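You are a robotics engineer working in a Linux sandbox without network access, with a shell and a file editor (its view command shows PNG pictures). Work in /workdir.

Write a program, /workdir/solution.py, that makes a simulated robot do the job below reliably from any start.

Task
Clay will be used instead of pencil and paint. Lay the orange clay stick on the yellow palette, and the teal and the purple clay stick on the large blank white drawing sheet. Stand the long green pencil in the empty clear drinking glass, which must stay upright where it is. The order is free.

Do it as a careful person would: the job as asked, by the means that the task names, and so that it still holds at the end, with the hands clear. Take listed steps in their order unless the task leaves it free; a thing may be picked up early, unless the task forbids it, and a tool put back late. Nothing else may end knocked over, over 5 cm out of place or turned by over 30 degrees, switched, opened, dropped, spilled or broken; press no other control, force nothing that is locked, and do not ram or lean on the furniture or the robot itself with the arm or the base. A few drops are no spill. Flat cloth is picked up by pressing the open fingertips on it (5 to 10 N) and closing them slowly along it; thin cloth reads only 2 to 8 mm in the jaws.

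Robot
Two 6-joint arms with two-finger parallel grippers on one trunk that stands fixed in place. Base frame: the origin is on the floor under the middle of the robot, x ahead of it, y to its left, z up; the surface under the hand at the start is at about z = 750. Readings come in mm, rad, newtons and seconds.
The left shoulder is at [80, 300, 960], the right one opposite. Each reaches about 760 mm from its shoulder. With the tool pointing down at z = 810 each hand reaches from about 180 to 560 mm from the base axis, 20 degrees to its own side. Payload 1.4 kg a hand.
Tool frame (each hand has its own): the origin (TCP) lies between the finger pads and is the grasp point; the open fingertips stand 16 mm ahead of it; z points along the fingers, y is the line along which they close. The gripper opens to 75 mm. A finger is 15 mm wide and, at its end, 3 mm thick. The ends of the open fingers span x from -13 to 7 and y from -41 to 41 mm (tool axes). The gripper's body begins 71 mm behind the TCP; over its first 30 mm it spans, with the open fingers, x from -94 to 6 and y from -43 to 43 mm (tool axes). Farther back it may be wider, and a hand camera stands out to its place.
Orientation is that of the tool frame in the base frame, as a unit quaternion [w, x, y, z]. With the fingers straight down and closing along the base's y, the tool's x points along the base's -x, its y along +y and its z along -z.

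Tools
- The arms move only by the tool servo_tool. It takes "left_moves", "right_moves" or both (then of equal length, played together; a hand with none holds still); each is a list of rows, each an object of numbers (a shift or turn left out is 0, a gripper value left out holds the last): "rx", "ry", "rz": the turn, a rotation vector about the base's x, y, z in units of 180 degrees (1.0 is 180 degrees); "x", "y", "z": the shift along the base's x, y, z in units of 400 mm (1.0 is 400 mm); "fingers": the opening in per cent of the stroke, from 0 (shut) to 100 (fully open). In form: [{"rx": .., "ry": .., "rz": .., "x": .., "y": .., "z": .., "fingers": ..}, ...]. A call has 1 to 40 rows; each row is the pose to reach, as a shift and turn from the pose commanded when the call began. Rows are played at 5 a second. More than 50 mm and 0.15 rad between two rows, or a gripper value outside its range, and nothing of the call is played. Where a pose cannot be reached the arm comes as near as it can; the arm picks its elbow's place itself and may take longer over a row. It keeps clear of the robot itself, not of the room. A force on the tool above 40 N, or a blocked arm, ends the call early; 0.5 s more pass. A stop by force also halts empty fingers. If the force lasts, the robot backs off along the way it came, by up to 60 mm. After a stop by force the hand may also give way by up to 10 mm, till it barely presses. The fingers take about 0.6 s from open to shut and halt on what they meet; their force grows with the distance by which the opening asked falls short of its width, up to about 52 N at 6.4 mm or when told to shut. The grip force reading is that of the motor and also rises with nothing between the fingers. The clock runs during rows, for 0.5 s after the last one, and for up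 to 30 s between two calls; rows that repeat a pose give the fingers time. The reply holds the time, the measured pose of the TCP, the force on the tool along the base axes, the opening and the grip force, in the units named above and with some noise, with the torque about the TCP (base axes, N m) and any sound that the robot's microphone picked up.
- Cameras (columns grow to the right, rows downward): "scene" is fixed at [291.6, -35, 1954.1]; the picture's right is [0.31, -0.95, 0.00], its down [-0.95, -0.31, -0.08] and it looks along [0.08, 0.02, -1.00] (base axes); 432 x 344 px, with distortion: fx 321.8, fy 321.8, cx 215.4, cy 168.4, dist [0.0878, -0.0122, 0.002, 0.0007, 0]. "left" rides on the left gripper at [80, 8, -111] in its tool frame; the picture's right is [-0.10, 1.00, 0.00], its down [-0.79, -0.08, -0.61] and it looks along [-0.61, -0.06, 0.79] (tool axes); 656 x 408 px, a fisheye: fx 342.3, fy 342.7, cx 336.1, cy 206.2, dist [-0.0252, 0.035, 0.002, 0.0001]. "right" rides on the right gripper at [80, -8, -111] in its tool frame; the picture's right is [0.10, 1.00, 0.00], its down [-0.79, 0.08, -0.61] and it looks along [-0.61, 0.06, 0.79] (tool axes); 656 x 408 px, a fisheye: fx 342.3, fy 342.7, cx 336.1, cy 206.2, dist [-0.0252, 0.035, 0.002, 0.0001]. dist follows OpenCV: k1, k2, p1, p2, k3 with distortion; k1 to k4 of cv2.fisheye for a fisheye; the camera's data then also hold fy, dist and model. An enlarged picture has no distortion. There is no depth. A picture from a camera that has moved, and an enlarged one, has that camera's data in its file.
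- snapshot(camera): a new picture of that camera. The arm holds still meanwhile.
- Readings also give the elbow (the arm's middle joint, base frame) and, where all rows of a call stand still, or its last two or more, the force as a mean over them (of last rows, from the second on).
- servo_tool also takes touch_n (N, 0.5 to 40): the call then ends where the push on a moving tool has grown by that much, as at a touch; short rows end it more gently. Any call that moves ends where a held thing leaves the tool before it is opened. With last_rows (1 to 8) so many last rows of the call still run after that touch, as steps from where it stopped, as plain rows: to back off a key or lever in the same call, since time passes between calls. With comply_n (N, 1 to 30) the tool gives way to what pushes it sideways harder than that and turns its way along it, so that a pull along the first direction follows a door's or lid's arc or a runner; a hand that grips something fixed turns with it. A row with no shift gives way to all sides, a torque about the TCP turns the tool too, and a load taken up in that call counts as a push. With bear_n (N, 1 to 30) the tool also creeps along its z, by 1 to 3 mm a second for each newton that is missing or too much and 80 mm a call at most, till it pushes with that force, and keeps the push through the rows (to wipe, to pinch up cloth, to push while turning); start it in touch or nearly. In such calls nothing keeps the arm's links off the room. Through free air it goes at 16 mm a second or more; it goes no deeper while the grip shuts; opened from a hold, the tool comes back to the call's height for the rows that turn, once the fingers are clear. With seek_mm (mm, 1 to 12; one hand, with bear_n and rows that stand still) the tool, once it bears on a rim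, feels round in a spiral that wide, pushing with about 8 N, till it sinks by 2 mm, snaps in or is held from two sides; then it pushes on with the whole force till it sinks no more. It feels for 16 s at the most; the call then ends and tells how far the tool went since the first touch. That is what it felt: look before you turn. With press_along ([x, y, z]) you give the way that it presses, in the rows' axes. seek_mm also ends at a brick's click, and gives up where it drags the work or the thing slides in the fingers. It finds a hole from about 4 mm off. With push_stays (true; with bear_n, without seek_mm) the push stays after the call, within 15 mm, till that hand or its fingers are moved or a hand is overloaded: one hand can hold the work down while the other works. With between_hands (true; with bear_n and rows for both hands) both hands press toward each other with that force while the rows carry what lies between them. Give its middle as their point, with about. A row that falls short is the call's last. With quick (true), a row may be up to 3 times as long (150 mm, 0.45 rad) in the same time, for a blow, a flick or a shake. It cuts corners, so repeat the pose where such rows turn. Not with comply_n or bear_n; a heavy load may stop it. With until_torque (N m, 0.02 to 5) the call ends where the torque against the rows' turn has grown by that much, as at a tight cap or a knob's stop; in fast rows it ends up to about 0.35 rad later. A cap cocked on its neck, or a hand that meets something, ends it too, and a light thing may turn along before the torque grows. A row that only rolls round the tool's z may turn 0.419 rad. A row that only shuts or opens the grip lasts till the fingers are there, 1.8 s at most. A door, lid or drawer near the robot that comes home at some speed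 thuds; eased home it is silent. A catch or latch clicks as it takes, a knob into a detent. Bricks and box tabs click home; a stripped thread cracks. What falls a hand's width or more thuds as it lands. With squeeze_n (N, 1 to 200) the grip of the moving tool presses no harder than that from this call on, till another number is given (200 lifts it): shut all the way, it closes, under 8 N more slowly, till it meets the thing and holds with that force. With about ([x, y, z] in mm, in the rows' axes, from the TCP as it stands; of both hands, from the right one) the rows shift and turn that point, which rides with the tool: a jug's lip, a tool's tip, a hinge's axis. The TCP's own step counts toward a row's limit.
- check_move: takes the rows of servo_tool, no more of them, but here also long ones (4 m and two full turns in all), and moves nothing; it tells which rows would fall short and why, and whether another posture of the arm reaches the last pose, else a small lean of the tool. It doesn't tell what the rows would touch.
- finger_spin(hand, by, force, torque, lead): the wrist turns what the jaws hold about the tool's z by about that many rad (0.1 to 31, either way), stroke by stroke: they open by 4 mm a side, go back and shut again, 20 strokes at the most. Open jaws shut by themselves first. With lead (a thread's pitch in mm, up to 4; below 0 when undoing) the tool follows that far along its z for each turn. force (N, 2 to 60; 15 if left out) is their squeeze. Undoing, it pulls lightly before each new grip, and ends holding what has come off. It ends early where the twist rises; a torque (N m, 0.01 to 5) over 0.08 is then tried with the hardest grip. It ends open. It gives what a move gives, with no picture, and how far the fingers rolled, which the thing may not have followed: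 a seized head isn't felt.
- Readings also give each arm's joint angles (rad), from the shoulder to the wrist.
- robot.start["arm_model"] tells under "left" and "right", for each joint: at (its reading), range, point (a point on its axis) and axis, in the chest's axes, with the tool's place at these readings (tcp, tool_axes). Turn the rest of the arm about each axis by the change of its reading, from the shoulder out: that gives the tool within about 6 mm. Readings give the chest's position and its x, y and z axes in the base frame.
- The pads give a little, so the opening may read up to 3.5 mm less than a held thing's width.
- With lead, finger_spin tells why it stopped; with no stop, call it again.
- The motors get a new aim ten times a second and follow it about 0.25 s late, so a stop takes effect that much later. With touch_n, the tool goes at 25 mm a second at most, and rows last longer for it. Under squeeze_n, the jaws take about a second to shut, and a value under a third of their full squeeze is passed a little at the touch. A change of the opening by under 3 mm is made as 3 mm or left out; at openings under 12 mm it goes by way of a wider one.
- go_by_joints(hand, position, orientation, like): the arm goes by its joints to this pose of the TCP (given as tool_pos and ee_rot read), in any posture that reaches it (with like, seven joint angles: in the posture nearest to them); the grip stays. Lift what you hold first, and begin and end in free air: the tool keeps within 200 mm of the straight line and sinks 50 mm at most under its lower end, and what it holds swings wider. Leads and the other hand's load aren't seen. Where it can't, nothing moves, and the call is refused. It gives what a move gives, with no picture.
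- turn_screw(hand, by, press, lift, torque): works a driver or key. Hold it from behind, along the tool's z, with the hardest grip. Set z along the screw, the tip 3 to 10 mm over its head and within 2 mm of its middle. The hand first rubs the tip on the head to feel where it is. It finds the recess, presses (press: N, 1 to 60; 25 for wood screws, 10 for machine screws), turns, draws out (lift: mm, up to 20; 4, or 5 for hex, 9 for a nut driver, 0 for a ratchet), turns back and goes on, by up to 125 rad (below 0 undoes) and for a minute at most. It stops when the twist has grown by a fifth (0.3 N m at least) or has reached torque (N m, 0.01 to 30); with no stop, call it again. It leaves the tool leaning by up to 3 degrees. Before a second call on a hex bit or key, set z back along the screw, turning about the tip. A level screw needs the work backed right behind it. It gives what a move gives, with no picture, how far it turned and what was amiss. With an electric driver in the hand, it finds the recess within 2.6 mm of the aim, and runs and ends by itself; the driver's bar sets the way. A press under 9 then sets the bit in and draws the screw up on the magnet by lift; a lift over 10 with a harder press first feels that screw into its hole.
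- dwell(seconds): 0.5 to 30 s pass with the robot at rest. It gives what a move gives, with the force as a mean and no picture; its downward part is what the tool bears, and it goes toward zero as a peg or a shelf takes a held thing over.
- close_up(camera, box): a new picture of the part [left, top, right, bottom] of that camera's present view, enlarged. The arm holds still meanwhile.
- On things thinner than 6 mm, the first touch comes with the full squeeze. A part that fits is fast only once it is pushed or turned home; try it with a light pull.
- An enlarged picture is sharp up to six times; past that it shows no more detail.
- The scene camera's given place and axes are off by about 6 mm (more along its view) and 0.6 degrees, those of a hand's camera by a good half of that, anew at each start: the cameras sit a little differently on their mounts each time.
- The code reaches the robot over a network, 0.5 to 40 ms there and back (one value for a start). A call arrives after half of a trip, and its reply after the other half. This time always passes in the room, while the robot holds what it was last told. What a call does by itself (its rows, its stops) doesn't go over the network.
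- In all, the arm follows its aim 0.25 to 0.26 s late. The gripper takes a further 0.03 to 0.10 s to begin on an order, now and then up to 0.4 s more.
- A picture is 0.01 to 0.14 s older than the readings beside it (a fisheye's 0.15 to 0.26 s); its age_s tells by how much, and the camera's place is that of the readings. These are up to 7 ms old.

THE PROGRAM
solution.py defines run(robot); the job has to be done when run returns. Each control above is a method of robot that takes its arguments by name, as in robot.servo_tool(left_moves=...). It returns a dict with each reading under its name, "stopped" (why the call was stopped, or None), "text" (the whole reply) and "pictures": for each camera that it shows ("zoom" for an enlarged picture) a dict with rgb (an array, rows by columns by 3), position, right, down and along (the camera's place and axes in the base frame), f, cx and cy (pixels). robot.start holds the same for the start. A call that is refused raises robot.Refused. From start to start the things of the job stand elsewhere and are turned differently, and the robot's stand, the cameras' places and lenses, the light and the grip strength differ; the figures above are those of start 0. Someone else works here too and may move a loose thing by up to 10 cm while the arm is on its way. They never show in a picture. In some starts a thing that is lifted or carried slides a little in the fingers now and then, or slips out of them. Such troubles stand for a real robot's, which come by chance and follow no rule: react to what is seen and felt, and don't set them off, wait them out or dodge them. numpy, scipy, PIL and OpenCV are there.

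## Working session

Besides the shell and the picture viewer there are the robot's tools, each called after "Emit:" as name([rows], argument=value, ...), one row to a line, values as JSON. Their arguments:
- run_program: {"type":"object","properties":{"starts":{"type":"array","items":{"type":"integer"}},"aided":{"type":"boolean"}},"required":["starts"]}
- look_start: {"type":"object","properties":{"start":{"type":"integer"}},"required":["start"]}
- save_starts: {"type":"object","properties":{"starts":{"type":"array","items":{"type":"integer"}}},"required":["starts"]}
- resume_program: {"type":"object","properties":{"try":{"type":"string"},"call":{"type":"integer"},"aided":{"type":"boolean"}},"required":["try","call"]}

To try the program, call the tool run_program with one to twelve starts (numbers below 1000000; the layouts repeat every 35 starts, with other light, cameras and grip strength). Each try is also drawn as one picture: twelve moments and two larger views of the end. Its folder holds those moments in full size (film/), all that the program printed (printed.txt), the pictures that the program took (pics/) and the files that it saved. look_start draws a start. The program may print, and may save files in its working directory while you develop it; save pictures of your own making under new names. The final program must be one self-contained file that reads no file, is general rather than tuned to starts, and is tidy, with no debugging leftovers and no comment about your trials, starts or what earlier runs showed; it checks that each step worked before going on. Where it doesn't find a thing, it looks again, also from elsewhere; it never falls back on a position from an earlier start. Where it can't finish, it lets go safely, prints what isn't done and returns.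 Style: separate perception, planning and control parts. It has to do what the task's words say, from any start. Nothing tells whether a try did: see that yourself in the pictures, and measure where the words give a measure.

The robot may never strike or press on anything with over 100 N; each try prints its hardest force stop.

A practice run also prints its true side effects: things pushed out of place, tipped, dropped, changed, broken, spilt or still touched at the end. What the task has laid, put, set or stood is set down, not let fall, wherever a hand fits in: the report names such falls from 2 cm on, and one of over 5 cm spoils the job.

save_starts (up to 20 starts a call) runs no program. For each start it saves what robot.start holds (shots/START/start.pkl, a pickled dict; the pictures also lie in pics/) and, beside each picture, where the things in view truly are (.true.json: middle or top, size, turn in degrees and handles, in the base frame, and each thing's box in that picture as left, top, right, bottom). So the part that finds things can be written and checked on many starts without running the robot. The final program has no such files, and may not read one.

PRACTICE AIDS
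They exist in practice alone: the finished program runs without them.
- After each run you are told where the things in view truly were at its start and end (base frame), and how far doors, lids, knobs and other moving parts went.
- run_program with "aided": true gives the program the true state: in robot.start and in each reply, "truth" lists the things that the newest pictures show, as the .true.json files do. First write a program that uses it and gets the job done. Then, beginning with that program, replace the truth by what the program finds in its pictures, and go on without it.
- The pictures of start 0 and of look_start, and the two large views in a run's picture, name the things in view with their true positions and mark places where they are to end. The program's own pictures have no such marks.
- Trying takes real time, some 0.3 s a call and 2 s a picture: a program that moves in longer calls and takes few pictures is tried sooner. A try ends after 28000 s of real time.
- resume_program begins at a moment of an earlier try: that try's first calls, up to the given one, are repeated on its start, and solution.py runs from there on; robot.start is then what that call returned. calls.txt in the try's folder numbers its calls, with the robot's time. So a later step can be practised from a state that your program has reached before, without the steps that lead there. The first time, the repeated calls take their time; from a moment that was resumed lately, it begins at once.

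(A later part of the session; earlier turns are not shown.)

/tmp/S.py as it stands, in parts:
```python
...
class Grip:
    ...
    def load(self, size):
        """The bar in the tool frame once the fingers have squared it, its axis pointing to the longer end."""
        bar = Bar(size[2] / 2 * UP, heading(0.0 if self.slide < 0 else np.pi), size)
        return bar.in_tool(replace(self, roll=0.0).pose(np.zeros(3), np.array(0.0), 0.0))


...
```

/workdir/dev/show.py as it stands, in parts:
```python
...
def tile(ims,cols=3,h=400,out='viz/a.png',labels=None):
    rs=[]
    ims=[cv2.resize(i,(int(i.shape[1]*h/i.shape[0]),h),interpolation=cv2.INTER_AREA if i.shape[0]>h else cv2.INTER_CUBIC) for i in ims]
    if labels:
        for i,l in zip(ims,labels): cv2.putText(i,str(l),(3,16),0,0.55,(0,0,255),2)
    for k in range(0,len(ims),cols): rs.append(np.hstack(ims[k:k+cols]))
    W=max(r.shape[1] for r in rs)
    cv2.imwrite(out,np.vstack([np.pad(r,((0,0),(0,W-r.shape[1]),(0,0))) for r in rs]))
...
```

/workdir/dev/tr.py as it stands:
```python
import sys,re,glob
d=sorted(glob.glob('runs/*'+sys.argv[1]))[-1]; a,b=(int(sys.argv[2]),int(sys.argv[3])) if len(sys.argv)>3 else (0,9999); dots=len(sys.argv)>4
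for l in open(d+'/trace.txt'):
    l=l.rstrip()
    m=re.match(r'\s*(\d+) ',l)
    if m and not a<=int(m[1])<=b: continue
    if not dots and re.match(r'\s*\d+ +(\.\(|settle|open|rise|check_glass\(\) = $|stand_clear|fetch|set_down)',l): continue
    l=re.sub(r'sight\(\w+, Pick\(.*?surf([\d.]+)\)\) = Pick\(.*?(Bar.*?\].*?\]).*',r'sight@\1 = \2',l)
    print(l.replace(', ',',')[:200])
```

Emit:
run_program(starts=[0,21,22,34,10], aided=true)

```text
start 0: the program ran to its end; ended at 6 s after 3 calls; force stops 0; side effects: none; picture: runs/007_start0/film.png
truly, at the start (base frame, mm): clay stick middle [474.0, -205.0, 755.0]; paint palette middle [300.0, -334.0, 756.0], turned 17.0 degrees; clay stick middle [587.0, 21.0, 755.0]; drawing sheet middle [410.0, 99.0, 750.0], its own corners [[585.0, 147.0, 750.0], [423.0, 281.0, 750.0], [234.0, 52.0, 750.0], [396.0, -82.0, 750.0]], 100% lying open; clay stick middle [516.0, 276.0, 755.0]; pencil middle [487.0, -59.0, 753.0], turned 49.0 degrees; water glass middle [526.0, -167.0, 816.0], turned 55.0 degrees; mobile phone middle [305.0, -153.0, 754.0], turned 142.0 degrees; phone power button middle [273.0, -174.0, 754.0], slid to -0.0 (shut 0.0, open 1.0); water jug middle [589.0, -405.0, 815.0], turned 175.0 degrees; phone volume button middle [250.0, -155.0, 754.0], slid to -0.0 (shut 0.0, open 1.0); paint box middle [700.0, -269.0, 758.0], turned 47.0 degrees; modelling clay box middle [717.0, 231.0, 760.0], turned 140.0 degrees; pale paper sheet middle [757.0, 141.0, 750.0], its own corners [[935.0, 105.0, 750.0], [850.0, 297.0, 750.0], [579.0, 176.0, 750.0], [664.0, -16.0, 750.0]], 100% lying open; clay box flap middle [778.0, 180.0, 759.0], turned to 0.0 degrees (shut 0.0, open 170.0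); art brush middle [803.0, -293.0, 755.0], turned 47.0 degrees
truly, at the end (base frame, mm): clay stick middle [474.0, -205.0, 755.0]; paint palette middle [300.0, -334.0, 756.0], turned 17.0 degrees; clay stick middle [587.0, 21.0, 755.0]; drawing sheet middle [410.0, 99.0, 750.0], its own corners [[585.0, 147.0, 750.0], [423.0, 281.0, 750.0], [234.0, 52.0, 750.0], [396.0, -82.0, 750.0]], 100% lying open; clay stick middle [516.0, 276.0, 755.0]; pencil middle [487.0, -59.0, 753.0], turned 49.0 degrees; water glass middle [526.0, -167.0, 816.0], turned 55.0 degrees; water jug middle [589.0, -405.0, 815.0], turned 175.0 degrees; mobile phone middle [305.0, -153.0, 754.0], turned 142.0 degrees; phone volume button middle [250.0, -155.0, 754.0], slid to -0.0 (shut 0.0, open 1.0); paint box middle [700.0, -269.0, 758.0], turned 47.0 degrees
truly, parts that move: phone power button slides from 0 (shut) to 1 (open) mm: -0 at the start, -0 to -0 on the way, -0 at the end; phone volume button slides from 0 (shut) to 1 (open) mm: -0 at the start, -0 to -0 on the way, -0 at the end; clay box flap turns from 0 (shut) to 170 (open) degrees: 0 at the start, 0 to 0 on the way, 0 at the end
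Looking again, as there is no clear way.
Looking again, as there is no clear way.
Looking again, as there is no clear way.
Looking again, as there is no clear way.
Looking again, as there is no clear way.
Looking again, as there is no clear way.
Looking again, as there is no clear way.
Looking again, as there is no clear way.
Looking again, as there is no clear way.
Looking again, as there is no clear way.
Looking again, as there is no clear way.
Looking again, as there is no clear way.
Looking again, as there is no clear way.
Looking again, as there is no clear way.
Looking again, as there is no clear way.
Looking again, as there is no clear way.
Looking again, as there is no clear way.
Looking again, as there is no clear way.
Traceback (most recent call last):
  File "solution.py", line 1532, in run
    try: _run(_Proxy(robot))
         ~~~~^^^^^^^^^^^^^^^
  File "solution.py", line 1478, in run
    job.wind_up()
    ~~~~~~~~~~~^^
  File "solution.py", line 1504, in w
    try: r=fn(*a,**k)
           ~~^^^^^^^^
  File "solution.py", line 1468, in wind_up
    self.stand_clear(self.scene.landmarks())
                     ^^^^^^^^^^^^^^^^^^^^
AttributeError: 'NoneType' object has no attribute 'landmarks'

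calls 3 real 6s

start 21: the program ran to its end; ended at 508 s after 535 calls; force stops 0; side effects: none; picture: runs/007_start21/film.png
truly, at the start (base frame, mm): clay stick middle [509.0, -170.0, 755.0]; paint palette middle [322.0, -284.0, 756.0], turned 8.0 degrees; clay stick middle [622.0, 57.0, 755.0]; drawing sheet middle [445.0, 135.0, 750.0], its own corners [[621.0, 182.0, 750.0], [459.0, 316.0, 750.0], [270.0, 87.0, 750.0], [431.0, -47.0, 750.0]], 100% lying open; clay stick middle [552.0, 311.0, 755.0]; pencil middle [400.0, -69.0, 753.0], turned 141.0 degrees; water glass middle [543.0, -117.0, 816.0], turned -49.0 degrees; phone power button middle [309.0, -138.0, 754.0], slid to -0.0 (shut 0.0, open 1.0); mobile phone middle [340.0, -118.0, 754.0], turned 142.0 degrees; water jug middle [624.0, -370.0, 815.0], turned 175.0 degrees; phone volume button middle [285.0, -120.0, 754.0], slid to -0.0 (shut 0.0, open 1.0); modelling clay box middle [752.0, 266.0, 760.0], turned 140.0 degrees; paint box middle [736.0, -234.0, 758.0], turned 47.0 degrees; clay tray middle [752.0, 266.0, 754.0], slid to -0.0 (shut 0.0, open 150.0); pale paper sheet middle [792.0, 176.0, 750.0], its own corners [[971.0, 140.0, 750.0], [885.0, 332.0, 750.0], [614.0, 212.0, 750.0], [699.0, 20.0, 750.0]], 100% lying open; clay box flap middle [813.0, 215.0, 759.0], turned to 0.0 degrees (shut 0.0, open 170.0)
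truly, at the end (base frame, mm): clay stick middle [509.0, -170.0, 755.0]; paint palette middle [322.0, -284.0, 756.0], turned 8.0 degrees; clay stick middle [622.0, 57.0, 755.0]; drawing sheet middle [440.0, 128.0, 750.0], its own corners [[616.0, 175.0, 750.0], [454.0, 309.0, 750.0], [265.0, 80.0, 750.0], [426.0, -54.0, 750.0]], 100% lying open; clay stick middle [485.0, 178.0, 755.0]; pencil middle [400.0, -69.0, 753.0], turned 141.0 degrees; water glass middle [543.0, -117.0, 816.0], turned -49.0 degrees; mobile phone middle [340.0, -118.0, 754.0], turned 142.0 degrees
truly, parts that move: phone power button slides from 0 (shut) to 1 (open) mm: -0 at the start, -0 to -0 on the way, -0 at the end; phone volume button slides from 0 (shut) to 1 (open) mm: -0 at the start, -0 to -0 on the way, -0 at the end; clay tray slides from 0 (shut) to 150 (open) mm: -0 at the start, -0 to -0 on the way, -0 at the end; clay box flap turns from 0 (shut) to 170 (open) degrees: 0 at the start, 0 to 0 on the way, 0 at the end
Looking again, as the teal clay stick lies elsewhere than expected.
Looking again, as the teal clay stick has moved.
Looking again, as the teal clay stick has moved.
Looking again, as the teal clay stick has moved.
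Looking again, as the teal clay stick has moved.
Looking again, as the teal clay stick has moved.
Looking again, as the teal clay stick has moved.
Looking again, as the teal clay stick has moved.
Looking again, as the teal clay stick has moved.
Looking again, as the teal clay stick has moved.
Looking again, as the teal clay stick has moved.
Looking again, as the teal clay stick has moved.
Looking again, as the teal clay stick has moved.
Looking again, as the teal clay stick has moved.
Looking again, as the teal clay stick has moved.
Looking again, as the teal clay stick has moved.
Looking again, as the teal clay stick has moved.
Not done: the orange clay stick has not been seen at the palette.
Not done: the teal clay stick has not been seen at the sheet.
Not done: the pencil has not been seen at the glass.
calls 535 real 1141s

start 22: the program ran to its end; ended at 362 s after 348 calls; force stops 0; side effects: none; picture: runs/007_start22/film.png
truly, at the start (base frame, mm): clay stick middle [480.0, 240.0, 755.0]; paint palette middle [389.0, 22.0, 756.0], turned -76.0 degrees; clay stick middle [400.0, 480.0, 755.0]; drawing sheet middle [219.0, 410.0, 750.0], its own corners [[310.0, 568.0, 750.0], [101.0, 548.0, 750.0], [129.0, 252.0, 750.0], [338.0, 272.0, 750.0]], 100% lying open; clay stick middle [170.0, 610.0, 755.0]; pencil middle [473.0, 278.0, 753.0], turned 172.0 degrees; water glass middle [540.0, 379.0, 816.0], turned 56.0 degrees; mobile phone middle [324.0, 157.0, 754.0], turned -173.0 degrees; phone power button middle [316.0, 121.0, 754.0], slid to -0.0 (shut 0.0, open 1.0); sketch book middle [430.0, -542.0, 959.0], turned 92.0 degrees; sketch book middle [460.0, -548.0, 941.0], turned 90.0 degrees; water jug middle [703.0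, 180.0, 815.0], turned -140.0 degrees; paint box middle [685.0, 355.0, 758.0], turned 92.0 degrees; paper sheet middle [516.0, 629.0, 751.0], its own corners [[635.0, 767.0, 750.0], [425.0, 787.0, 751.0], [399.0, 491.0, 755.0], [607.0, 471.0, 750.0]], 100% lying open; paper sheet middle [580.0, 605.0, 750.0], its own corners [[704.0, 738.0, 750.0], [496.0, 767.0, 751.0], [455.0, 473.0, 750.0], [663.0, 444.0, 750.0]], 100% lying open; pale paper sheet middle [436.0, 685.0, 750.0], its own corners [[587.0, 786.0, 750.0], [391.0, 861.0, 750.0], [284.0, 584.0, 750.0], [480.0, 508.0, 750.0]], 100% lying open
truly, at the end (base frame, mm): clay stick middle [380.0, 35.0, 767.0]; paint palette middle [389.0, 22.0, 756.0], turned -76.0 degrees; clay stick middle [270.0, 356.0, 755.0]; drawing sheet middle [217.0, 404.0, 750.0], its own corners [[311.0, 559.0, 750.0], [102.0, 545.0, 750.0], [122.0, 249.0, 750.0], [331.0, 263.0, 750.0]], 100% lying open; clay stick middle [229.0, 481.0, 755.0]; pencil middle [473.0, 278.0, 753.0], turned 172.0 degrees; water glass middle [540.0, 379.0, 816.0], turned 56.0 degrees; sea shell middle [185.0, -525.0, 946.0], turned 98.0 degrees; jar candle middle [295.0, -530.0, 979.0], turned 180.0 degrees; mobile phone middle [324.0, 157.0, 754.0], turned -173.0 degrees; sketch book middle [430.0, -542.0, 959.0], turned 92.0 degrees; sketch book middle [460.0, -548.0, 941.0], turned 90.0 degrees
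truly, parts that move: phone power button slides from 0 (shut) to 1 (open) mm: -0 at the start, -0 to -0 on the way, -0 at the end; clay box flap turns from 0 (shut) to 170 (open) degrees: 0 at the start, 0 to 0 on the way, 0 at the end; clay tray slides from 0 (shut) to 150 (open) mm: -0 at the start, -0 to -0 on the way, -0 at the end; phone volume button slides from 0 (shut) to 1 (open) mm: -0 at the start, -0 to -0 on the way, -0 at the end
Looking again, as the pencil is not where it was.
Looking again, as the pencil is not where it was.
Looking again, as the pencil is not where it was.
Looking again, as the pencil is not where it was.
Looking again, as the pencil is not where it was.
Looking again, as the pencil is not where it was.
Looking again, as the pencil is not where it was.
Looking again, as the pencil is not where it was.
Looking again, as the pencil is not where it was.
Looking again, as the pencil is not where it was.
Looking again, as the pencil is not where it was.
Looking again, as the pencil is not where it was.
Looking again, as the pencil is not where it was.
Looking again, as the pencil is not where it was.
Looking again, as the pencil is not where it was.
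solution.py:1487: RuntimeWarning: invalid value encountered in arccos
  z=v.R[:,2]; return f"P{np.round(v.p,1).tolist()}tilt{np.degrees(np.arccos(-z[2])):.0f}"
Not done: the pencil has not been seen at the glass.
calls 348 real 519s

start 34: the program ran to its end; ended at 508 s after 455 calls; force stops 0; side effects: none; picture: runs/007_start34/film.png
truly, at the start (base frame, mm): clay stick middle [480.0, 240.0, 755.0]; paint palette middle [428.0, -21.0, 756.0], turned 1.0 degrees; clay stick middle [400.0, 480.0, 755.0]; drawing sheet middle [219.0, 410.0, 750.0], its own corners [[310.0, 568.0, 750.0], [101.0, 548.0, 750.0], [129.0, 252.0, 750.0], [338.0, 272.0, 750.0]], 100% lying open; clay stick middle [170.0, 610.0, 755.0]; pencil middle [488.0, 273.0, 753.0], turned 0.0 degrees; water glass middle [455.0, 406.0, 816.0], turned 97.0 degrees; mobile phone middle [324.0, 157.0, 754.0], turned -173.0 degrees; phone power button middle [316.0, 121.0, 754.0], slid to -0.0 (shut 0.0, open 1.0); sketch book middle [430.0, -542.0, 959.0], turned 92.0 degrees; sketch book middle [460.0, -548.0, 941.0], turned 90.0 degrees; water jug middle [703.0, 180.0, 815.0], turned -140.0 degrees; paint box middle [685.0, 355.0, 758.0], turned 92.0 degrees; paper sheet middle [516.0, 629.0, 751.0], its own corners [[635.0, 767.0, 750.0], [425.0, 787.0, 751.0], [399.0, 491.0, 755.0], [607.0, 471.0, 750.0]], 100% lying open; paper sheet middle [580.0, 605.0, 750.0], its own corners [[704.0, 738.0, 750.0], [496.0, 767.0, 751.0], [455.0, 473.0, 750.0], [663.0, 444.0, 750.0]], 100% lying open; pale paper sheet middle [436.0, 685.0, 750.0], its own corners [[587.0, 786.0, 750.0], [391.0, 861.0, 750.0], [284.0, 584.0, 750.0], [480.0, 508.0, 750.0]], 100% lying open
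truly, at the end (base frame, mm): clay stick middle [425.0, -6.0, 767.0]; paint palette middle [428.0, -20.0, 756.0], turned 1.0 degrees; clay stick middle [272.0, 392.0, 755.0]; drawing sheet middle [222.0, 420.0, 750.0], its own corners [[307.0, 581.0, 751.0], [98.0, 553.0, 750.0], [137.0, 259.0, 750.0], [345.0, 286.0, 750.0]], 100% lying open; clay stick middle [206.0, 498.0, 755.0]; pencil middle [488.0, 273.0, 753.0], turned 0.0 degrees; water glass middle [455.0, 406.0, 816.0], turned 97.0 degrees; jar candle middle [295.0, -530.0, 979.0], turned 180.0 degrees; sea shell middle [185.0, -525.0, 946.0], turned 98.0 degrees; mobile phone middle [324.0, 157.0, 754.0], turned -173.0 degrees; sketch book middle [430.0, -542.0, 959.0], turned 92.0 degrees; sketch book middle [460.0, -548.0, 941.0], turned 90.0 degrees
truly, parts that move: phone power button slides from 0 (shut) to 1 (open) mm: -0 at the start, -0 to -0 on the way, -0 at the end; clay tray slides from 0 (shut) to 150 (open) mm: -0 at the start, -0 to -0 on the way, -0 at the end; clay box flap turns from 0 (shut) to 170 (open) degrees: 0 at the start, 0 to 0 on the way, 0 at the end
solution.py:1487: RuntimeWarning: invalid value encountered in arccos
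  z=v.R[:,2]; return f"P{np.round(v.p,1).tolist()}tilt{np.degrees(np.arccos(-z[2])):.0f}"
Looking again, as the orange clay stick lies elsewhere than expected.
Looking again, as the teal clay stick lies elsewhere than expected.
Looking again, as the pencil lies elsewhere than expected.
Looking again, as the pencil is not where it was.
Looking again, as the pencil is not where it was.
Looking again, as the pencil is not where it was.
Looking again, as the pencil is not where it was.
Looking again, as the pencil is not where it was.
Looking again, as the pencil is not where it was.
Looking again, as the pencil is not where it was.
Looking again, as the pencil is not where it was.
Looking again, as the pencil is not where it was.
Looking again, as the pencil is not where it was.
Looking again, as the pencil is not where it was.
Looking again, as the pencil is not where it was.
Not done: the pencil has not been seen at the glass.
calls 455 real 634s

start 10: the program ran to its end; ended at 457 s after 479 calls; force stops 0; side effects: none; picture: runs/007_start10/film.png
truly, at the start (base frame, mm): clay stick middle [509.0, -170.0, 755.0]; paint palette middle [337.0, -311.0, 756.0], turned 30.0 degrees; clay stick middle [622.0, 57.0, 755.0]; drawing sheet middle [445.0, 135.0, 750.0], its own corners [[621.0, 182.0, 750.0], [459.0, 316.0, 750.0], [270.0, 87.0, 750.0], [431.0, -47.0, 750.0]], 100% lying open; clay stick middle [552.0, 311.0, 755.0]; pencil middle [532.0, -21.0, 753.0], turned 61.0 degrees; water glass middle [595.0, -160.0, 816.0], turned -164.0 degrees; phone power button middle [309.0, -138.0, 754.0], slid to -0.0 (shut 0.0, open 1.0); mobile phone middle [340.0, -118.0, 754.0], turned 142.0 degrees; water jug middle [624.0, -370.0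, 815.0], turned 175.0 degrees; phone volume button middle [285.0, -120.0, 754.0], slid to -0.0 (shut 0.0, open 1.0); modelling clay box middle [752.0, 266.0, 760.0], turned 140.0 degrees; paint box middle [736.0, -234.0, 758.0], turned 47.0 degrees; clay tray middle [752.0, 266.0, 754.0], slid to -0.0 (shut 0.0, open 150.0); pale paper sheet middle [792.0, 176.0, 750.0], its own corners [[971.0, 140.0, 750.0], [885.0, 332.0, 750.0], [614.0, 212.0, 750.0], [699.0, 20.0, 750.0]], 100% lying open; clay box flap middle [813.0, 215.0, 759.0], turned to 0.0 degrees (shut 0.0, open 170.0)
truly, at the end (base frame, mm): clay stick middle [330.0, -336.0, 767.0]; paint palette middle [333.0, -314.0, 756.0], turned 29.0 degrees; clay stick middle [444.0, 142.0, 755.0]; drawing sheet middle [453.0, 131.0, 750.0], its own corners [[629.0, 178.0, 750.0], [467.0, 312.0, 750.0], [278.0, 84.0, 750.0], [440.0, -50.0, 750.0]], 100% lying open; clay stick middle [499.0, 184.0, 755.0]; pencil middle [532.0, -21.0, 753.0], turned 61.0 degrees; water glass middle [595.0, -160.0, 816.0], turned -164.0 degrees; mobile phone middle [340.0, -118.0, 754.0], turned 142.0 degrees; water jug middle [624.0, -370.0, 815.0], turned 175.0 degrees
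truly, parts that move: phone power button slides from 0 (shut) to 1 (open) mm: -0 at the start, -0 to -0 on the way, -0 at the end; phone volume button slides from 0 (shut) to 1 (open) mm: -0 at the start, -0 to -0 on the way, -0 at the end; clay tray slides from 0 (shut) to 150 (open) mm: -0 at the start, -0 to -0 on the way, -0 at the end; clay box flap turns from 0 (shut) to 170 (open) degrees: 0 at the start, 0 to 0 on the way, 0 at the end
solution.py:1487: RuntimeWarning: invalid value encountered in arccos
  z=v.R[:,2]; return f"P{np.round(v.p,1).tolist()}tilt{np.degrees(np.arccos(-z[2])):.0f}"
Looking again, as the pencil is not where it was.
Looking again, as the pencil is not where it was.
Looking again, as the pencil is not where it was.
Looking again, as the pencil is not where it was.
Looking again, as the pencil is not where it was.
Looking again, as the pencil is not where it was.
Looking again, as the pencil is not where it was.
Looking again, as the pencil is not where it was.
Looking again, as the pencil is not where it was.
Looking again, as the pencil is not where it was.
Looking again, as the pencil is not where it was.
Looking again, as the pencil is not where it was.
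Looking again, as the pencil is not where it was.
Looking again, as the pencil is not where it was.
Looking again, as the pencil is not where it was.
Not done: the pencil has not been seen at the glass.
calls 479 real 662s
```

```bash
cd /workdir; head -12 runs/007_start0/trace.txt | cut -c1-200; python dev/tr.py 007_start21 55 125; for s in 22 34 10; do grep -m1 -B4 -A1 "pencil is not where" runs/007_start$s/trace.txt | cut -c1-170; done
cat > dev/pics.py <<'E'
"""pictures of a run by call index (as in trace.txt)"""
import glob,pickle,cv2,numpy as np,sys
def run(suffix):
    d=sorted(glob.glob('/workdir/runs/*'+suffix))[-1]; L=pickle.load(open(d+'/log.pkl','rb'))
    fs=[f for f in sorted(glob.glob(d+'/pics/*.png'),key=lambda f:int(f.split('/')[-1].split('_')[0])) if not f.split('/')[-1].startswith('000')]
    idx=[i for i,l in enumerate(L) if l[2]['pictures']]; assert len(idx)==len(fs),(len(idx),len(fs))
    def pic(i):
        p=dict(list(L[i][2]['pictures'].values())[0]); p['rgb']=cv2.imread(fs[idx.index(i)])[...,::-1].copy(); return p
    def state(i): return next(l[2] for l in L[i::-1] if l[0]=='servo_tool')
    return L,pic,state
if __name__=='__main__':
    from show import tile
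    ims=[];lab=[]
    for a in sys.argv[3:]:
        s,ii=a.split(':'); L,pic,_=run(s)
        for i in ii.split(','): ims.append(pic(int(i))['rgb'][...,::-1].copy()); lab.append(f'{s[-7:]}:{i}')
    tile(ims,int(sys.argv[1]),int(sys.argv[2]),labels=lab)
E
```

```text
  0 .(P[398.0, 297.3, 985.0]tilt0) =  err[-1.3, -0.3, -5.3] at z979.7 F[0.5, 0.0, -2.1] gap 75.1
  1 .(P[397.7, -299.6, 985.0]tilt0) =  err[-1.7, -0.2, -4.5] at z980.5 F[-3.9, -0.2, -4.5] gap 75.1
  2 survey()
  2  stand_clear(arr(840, 3))
  2   travel(left, P[152.0, 111.3, 985.0]tilt0)
  2    .(path->P[152.0, 111.3, 985.0]tilt0) =  err[2.3, 0.2, 4.2] at z989.2 F[-0.4, 1.0, -1.0] gap 75.1
  3   travel(right, P[85.9, -152.3, 985.0]tilt0)
  3    !! there is no clear way
  3   !! there is no clear way
  3  !! there is no clear way
  3 survey()
  3  stand_clear(arr(840, 3))
 57  =  or[516.0,-181.0] te[628.0,49.0] pu[489.0,170.0] gr[406.0,-81.0] pa[325.0,-318.0] sh[444.0,119.0] V[547.5,-128.8] V[612.6,-386.6] stands=False
 57 choose() = Pick(teal,left,cost1.9,c74,Bar[628.3,48.6,755.0][0.77,-0.63,-0.0],s0 p40 r0 o45 surf750.0)
 58  travel(left,P[586.3,83.1,832.4]tilt40)
 59  sight@750.0 = Bar[639.6,29.9,755.0][0.78,-0.63,-0.0]
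 60   travel(left,P[270.0,299.8,985.0]tilt0)
 62  recalibrate([11.2,-18.7,0.0]) =
 62  !! the teal clay stick lies elsewhere than expected
 62 survey()
 69  =  te[640.0,30.0] or[527.0,-199.0] pu[501.0,152.0] gr[418.0,-100.0] pa[336.0,-336.0] sh[455.0,101.0] V[558.8,-147.5] V[623.8,-405.3] stands=False
 69 choose() = Pick(teal,left,cost2.3,c69,Bar[639.6,29.9,755.0][0.77,-0.64,-0.0],s-8 p40 r0 o45 surf750.0)
 70  travel(left,P[591.4,69.5,832.4]tilt40)
 71  sight@750.0 = Bar[635.6,34.5,755.0][0.78,-0.63,-0.0]
 72  check_glass() =
 75  sight@750.0 = Bar[628.2,38.2,755.0][0.79,-0.61,-0.0]
 76  touch_down(P[614.4,48.8,766.8]tilt40,4.5)
 83   = 8.8
 83  sight@758.8 = Bar[618.1,50.4,763.8][0.8,-0.6,0.0]
 88  sight@750.0 = Bar[637.9,36.2,755.0][0.8,-0.59,-0.0]
 89  !! the teal clay stick has moved
 91 survey()
 91   travel(left,P[270.0,299.8,985.0]tilt0)
 99  =  te[640.0,30.0] or[527.0,-199.0] pu[500.0,152.0] gr[418.0,-100.0] pa[336.0,-336.0] sh[455.0,101.0] V[558.8,-147.5] V[623.9,-405.2] stands=False
 99 choose() = Pick(teal,left,cost2.3,c69,Bar[639.5,29.9,755.0][0.77,-0.64,-0.0],s-8 p40 r0 o45 surf750.0)
100  travel(left,P[591.4,69.6,832.4]tilt40)
101  sight@750.0 = Bar[637.1,32.3,755.0][0.78,-0.62,-0.0]
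102  check_glass() =
105  sight@750.0 = Bar[628.3,38.4,755.0][0.8,-0.6,-0.0]
106  touch_down(P[614.4,48.8,766.8]tilt40,4.5)
114   = 8.9
114  sight@758.9 = Bar[616.6,51.1,763.9][0.8,-0.59,-0.0]
119  sight@750.0 = Bar[649.2,30.5,755.0][0.81,-0.58,-0.0]
120  !! the teal clay stick has moved
120 survey()
120   travel(left,P[270.0,299.8,985.0]tilt0)
148  settle(P[390.6, 297.1, 791.2]tilt32, 4)
148   .(P[390.6, 297.1, 791.2]tilt32, 8.0) =  err[-6.7, 0.8, -3.0] at z788.2 F[-3.2, 0.6, 2.8] gap 33.1
149   .(P[390.6, 297.1, 791.2]tilt32, 8.0) =  err[1.0, 0.6, 0.4] at z791.6 F[-2.5, -0.9, -1.0] gap 33.1
150  sight(left, Pick(green,left,cost12.1,c65,Bar[467.2, 286.8, 753.5][0.99, -0.13, -0.0],s-62 p32 r0 o34 surf750.0))
151   !! the pencil is not where it was
151  !! the pencil is not where it was
180   .(P[432.6, 275.7, 771.3]tilt32, 8.0) =  err[0.2, 0.2, 2.8] at z774.1 F[-9.4, 0.7, 15.0] gap 34.6
181   .(P[432.8, 275.9, 787.1]tilt32, 8.0) =  err[1.6, 0.0, -10.4] at z776.7 F[-0.8, -0.1, 0.6] gap 34.8
182   = 6.8
182  sight(left, Pick(green,left,cost10.4,c55,Bar[503.1, 271.4, 753.5][1.0, -0.04, -0.0],s-62 p32 r0 o34 surf756.8))
183   !! the pencil is not where it was
183  !! the pencil is not where it was
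169  settle(P[497.8, -91.4, 792.4]tilt22, 4)
169   .(P[497.8, -91.4, 792.4]tilt22, 8.0) =  err[4.6, -1.2, 4.5] at z796.9 F[-3.1, -1.6, 1.8] gap 34.7
170   .(P[497.8, -91.4, 792.4]tilt22, 8.0) =  err[0.3, 1.9, -2.0] at z790.4 F[1.7, 0.1, 0.7] gap 34.7
171  sight(right, Pick(green,right,cost16.0,c48,Bar[531.4, -25.8, 753.5][0.46, 0.89, 0.0],s-62 p22 r0 o34 surf750.0))
172   !! the pencil is not where it was
172  !! the pencil is not where it was
```

```bash
cd /workdir && ls && wc -l src/*.py && cat src/00_base.py
```

```text
dev
pics
runs
shots
solution.py
src
start0
viz
  200 src/00_base.py
  450 src/10_perception.py
  113 src/20_arm.py
  302 src/21_planning.py
  128 src/30_control.py
  285 src/40_task.py
 1478 total
"""Lay three clay sticks on the palette and the drawing sheet, and stand the pencil in the glass.

Lengths are in mm, angles in rad, and positions in the robot's base frame.
"""
from dataclasses import dataclass, replace
from itertools import product

import cv2
import numpy as np
from scipy import ndimage
from scipy.spatial.transform import Rotation, Slerp

HANDS = ("left", "right")
UP = np.array([0.0, 0.0, 1.0])
LEVEL = np.array([1.0, 1.0, 0.0])
TOOL_DOWN = np.diag([-1.0, 1.0, -1.0])
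FULL_OPENING = 75.0
PLATE = np.array([[-70.0, -415.0, 825.0], [170.0, 415.0, 893.0]])

GOALS = {"orange": "palette", "teal": "sheet", "purple": "sheet", "green": "glass"}
TABLE_Z = 750.0
STICK_SIZE = (70.0, 19.0, 10.0)
STICK_ON_EDGE = (70.0, 10.0, 19.0)
PENCIL_SIZE = (187.0, 8.0, 7.0)
PENCIL_GREEN = 149.0
SHEET_SIZE = (297.0, 210.0)
PALETTE_HEIGHT = 12.0
GLASS_RADIUS, GLASS_TAPER, GLASS_HEIGHT, GLASS_FLOOR = 31.0, 0.04, 132.0, 9.0
JUG_RADIUS, JUG_HANDLE, JUG_HEIGHT = 45.0, 45.0, 130.0


class Trouble(Exception):
    """A step did not work out; the job has to be looked at afresh."""


def norm(v):
    return np.linalg.norm(v, axis=-1)


def unit(v):
    return v / np.maximum(norm(v), 1e-9)[..., None]


def turn(vector):
    """Rotation matrices for rotation vectors."""
    return Rotation.from_rotvec(vector).as_matrix()


def turn_about(axis, angle):
    return turn(np.multiply.outer(angle, np.eye(3)["xyz".index(axis)]))


def turn_vector(matrix):
    return Rotation.from_matrix(matrix).as_rotvec()


def heading(angle):
    """Horizontal unit vectors."""
    return np.stack([np.cos(angle), np.sin(angle), np.zeros_like(angle)], -1)


def azimuth_of(v):
    return np.arctan2(v[..., 1], v[..., 0])


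def beyond(*excess):
    """The signed distance from a shape, given how far a point lies outside it in perpendicular directions."""
    excess = np.stack(np.broadcast_arrays(*excess), -1)
    return norm(np.maximum(excess, 0)) + np.minimum(excess.max(-1), 0)


def box_distance(points, box):
    return beyond(*np.moveaxis(abs(points - box.mean(0)) - np.ptp(box, axis=0) / 2, -1, 0))


def combinations(*values):
    """One array for each argument; together they run through every combination."""
    return [grid.ravel() for grid in np.meshgrid(*values, indexing="ij")]


@dataclass(frozen=True)
class Pose:
    """A position and a rotation matrix, or arrays of them."""
    p: np.ndarray
    R: np.ndarray

    def __getitem__(self, index):
        return Pose(self.p[index], self.R[index])

    @classmethod
    def joined(cls, *paths):
        return cls(np.concatenate([np.reshape(path.p, (-1, 3)) for path in paths]),
                   np.concatenate([np.reshape(path.R, (-1, 3, 3)) for path in paths]))

    def turn_from(self, other):
        return turn_vector(self.R @ np.swapaxes(other.R, -1, -2))

    def shifted(self, shift):
        p = self.p + shift
        return Pose(p, np.broadcast_to(self.R, p.shape + (3,)))

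    def to_base(self, point):
        return self.p + self.R @ point

    def to_tool(self, point):
        return self.R.T @ (point - self.p)


@dataclass(frozen=True)
class Bar:
    """A clay stick or the pencil; its size is length, width and height."""
    centre: np.ndarray
    axis: np.ndarray
    size: tuple

    def at(self, along):
        return self.centre + np.multiply.outer(along, self.axis)

    def points(self, count=9):
        return self.at(np.linspace(-0.5, 0.5, count) * self.size[0])

    def distance(self, points):
        """The level distance from a bar that lies flat."""
        offsets = points - self.centre
        return beyond(abs(offsets @ self.axis) - self.size[0] / 2,
                      abs(offsets @ np.cross(UP, self.axis)) - self.size[1] / 2)

    def shifted(self, shift):
        return replace(self, centre=self.centre + shift)

    def facing(self, direction):
        return self if self.axis @ direction >= 0 else replace(self, axis=-self.axis)

    def in_tool(self, pose):
        return Bar(pose.to_tool(self.centre), pose.R.T @ self.axis, self.size)

    def in_base(self, pose):
        return Bar(pose.to_base(self.centre), pose.R @ self.axis, self.size)


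@dataclass(frozen=True)
class Vessel:
    """An upright round thing that narrows from its rim downward by taper mm a mm."""
    foot: np.ndarray
    radius: float
    height: float
    taper: float = 0.0

    @property
    def rim(self):
        return self.foot + self.height * UP

    def rim_points(self, count=16):
        return self.rim + self.radius * heading(np.arange(count) * 2 * np.pi / count)

    def distance(self, points):
        above = points[..., 2] - self.rim[2]
        return beyond(norm((points - self.foot)[..., :2]) - self.radius - self.taper * np.minimum(above, 0), above)

    def shifted(self, shift):
        return replace(self, foot=self.foot + shift)


@dataclass(frozen=True)
class Grid:
    """Square cells on a level plane. Rows run along x, columns along y."""
    corner: np.ndarray
    step: float

    def point(self, index):
        return self.corner + self.step * np.asarray(index, float) @ np.eye(3)[:2]

    def sample(self, layer, points):
        index = np.clip(np.round((points - self.corner)[..., :2] / self.step), 0, np.array(layer.shape) - 1).astype(int)
        return layer[index[..., 0], index[..., 1]]


@dataclass(frozen=True)
class Area:
    """A level surface; depth holds each cell's distance from its edge, negative outside."""
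    grid: Grid
    depth: np.ndarray

    @property
    def z(self):
        return self.grid.corner[2]

    @property
    def middle(self):
        return self.grid.point(np.argwhere(self.depth >= self.depth.max() - 2).mean(0))

    def margin(self, points):
        return self.grid.sample(self.depth, points)

    def deep_points(self, spacing, depth):
        stride = max(int(spacing / self.grid.step), 1)
        return self.grid.point(np.argwhere(self.depth[::stride, ::stride] >= depth) * stride)

    def shifted(self, shift):
        return replace(self, grid=Grid(self.grid.corner + shift, self.grid.step))
```

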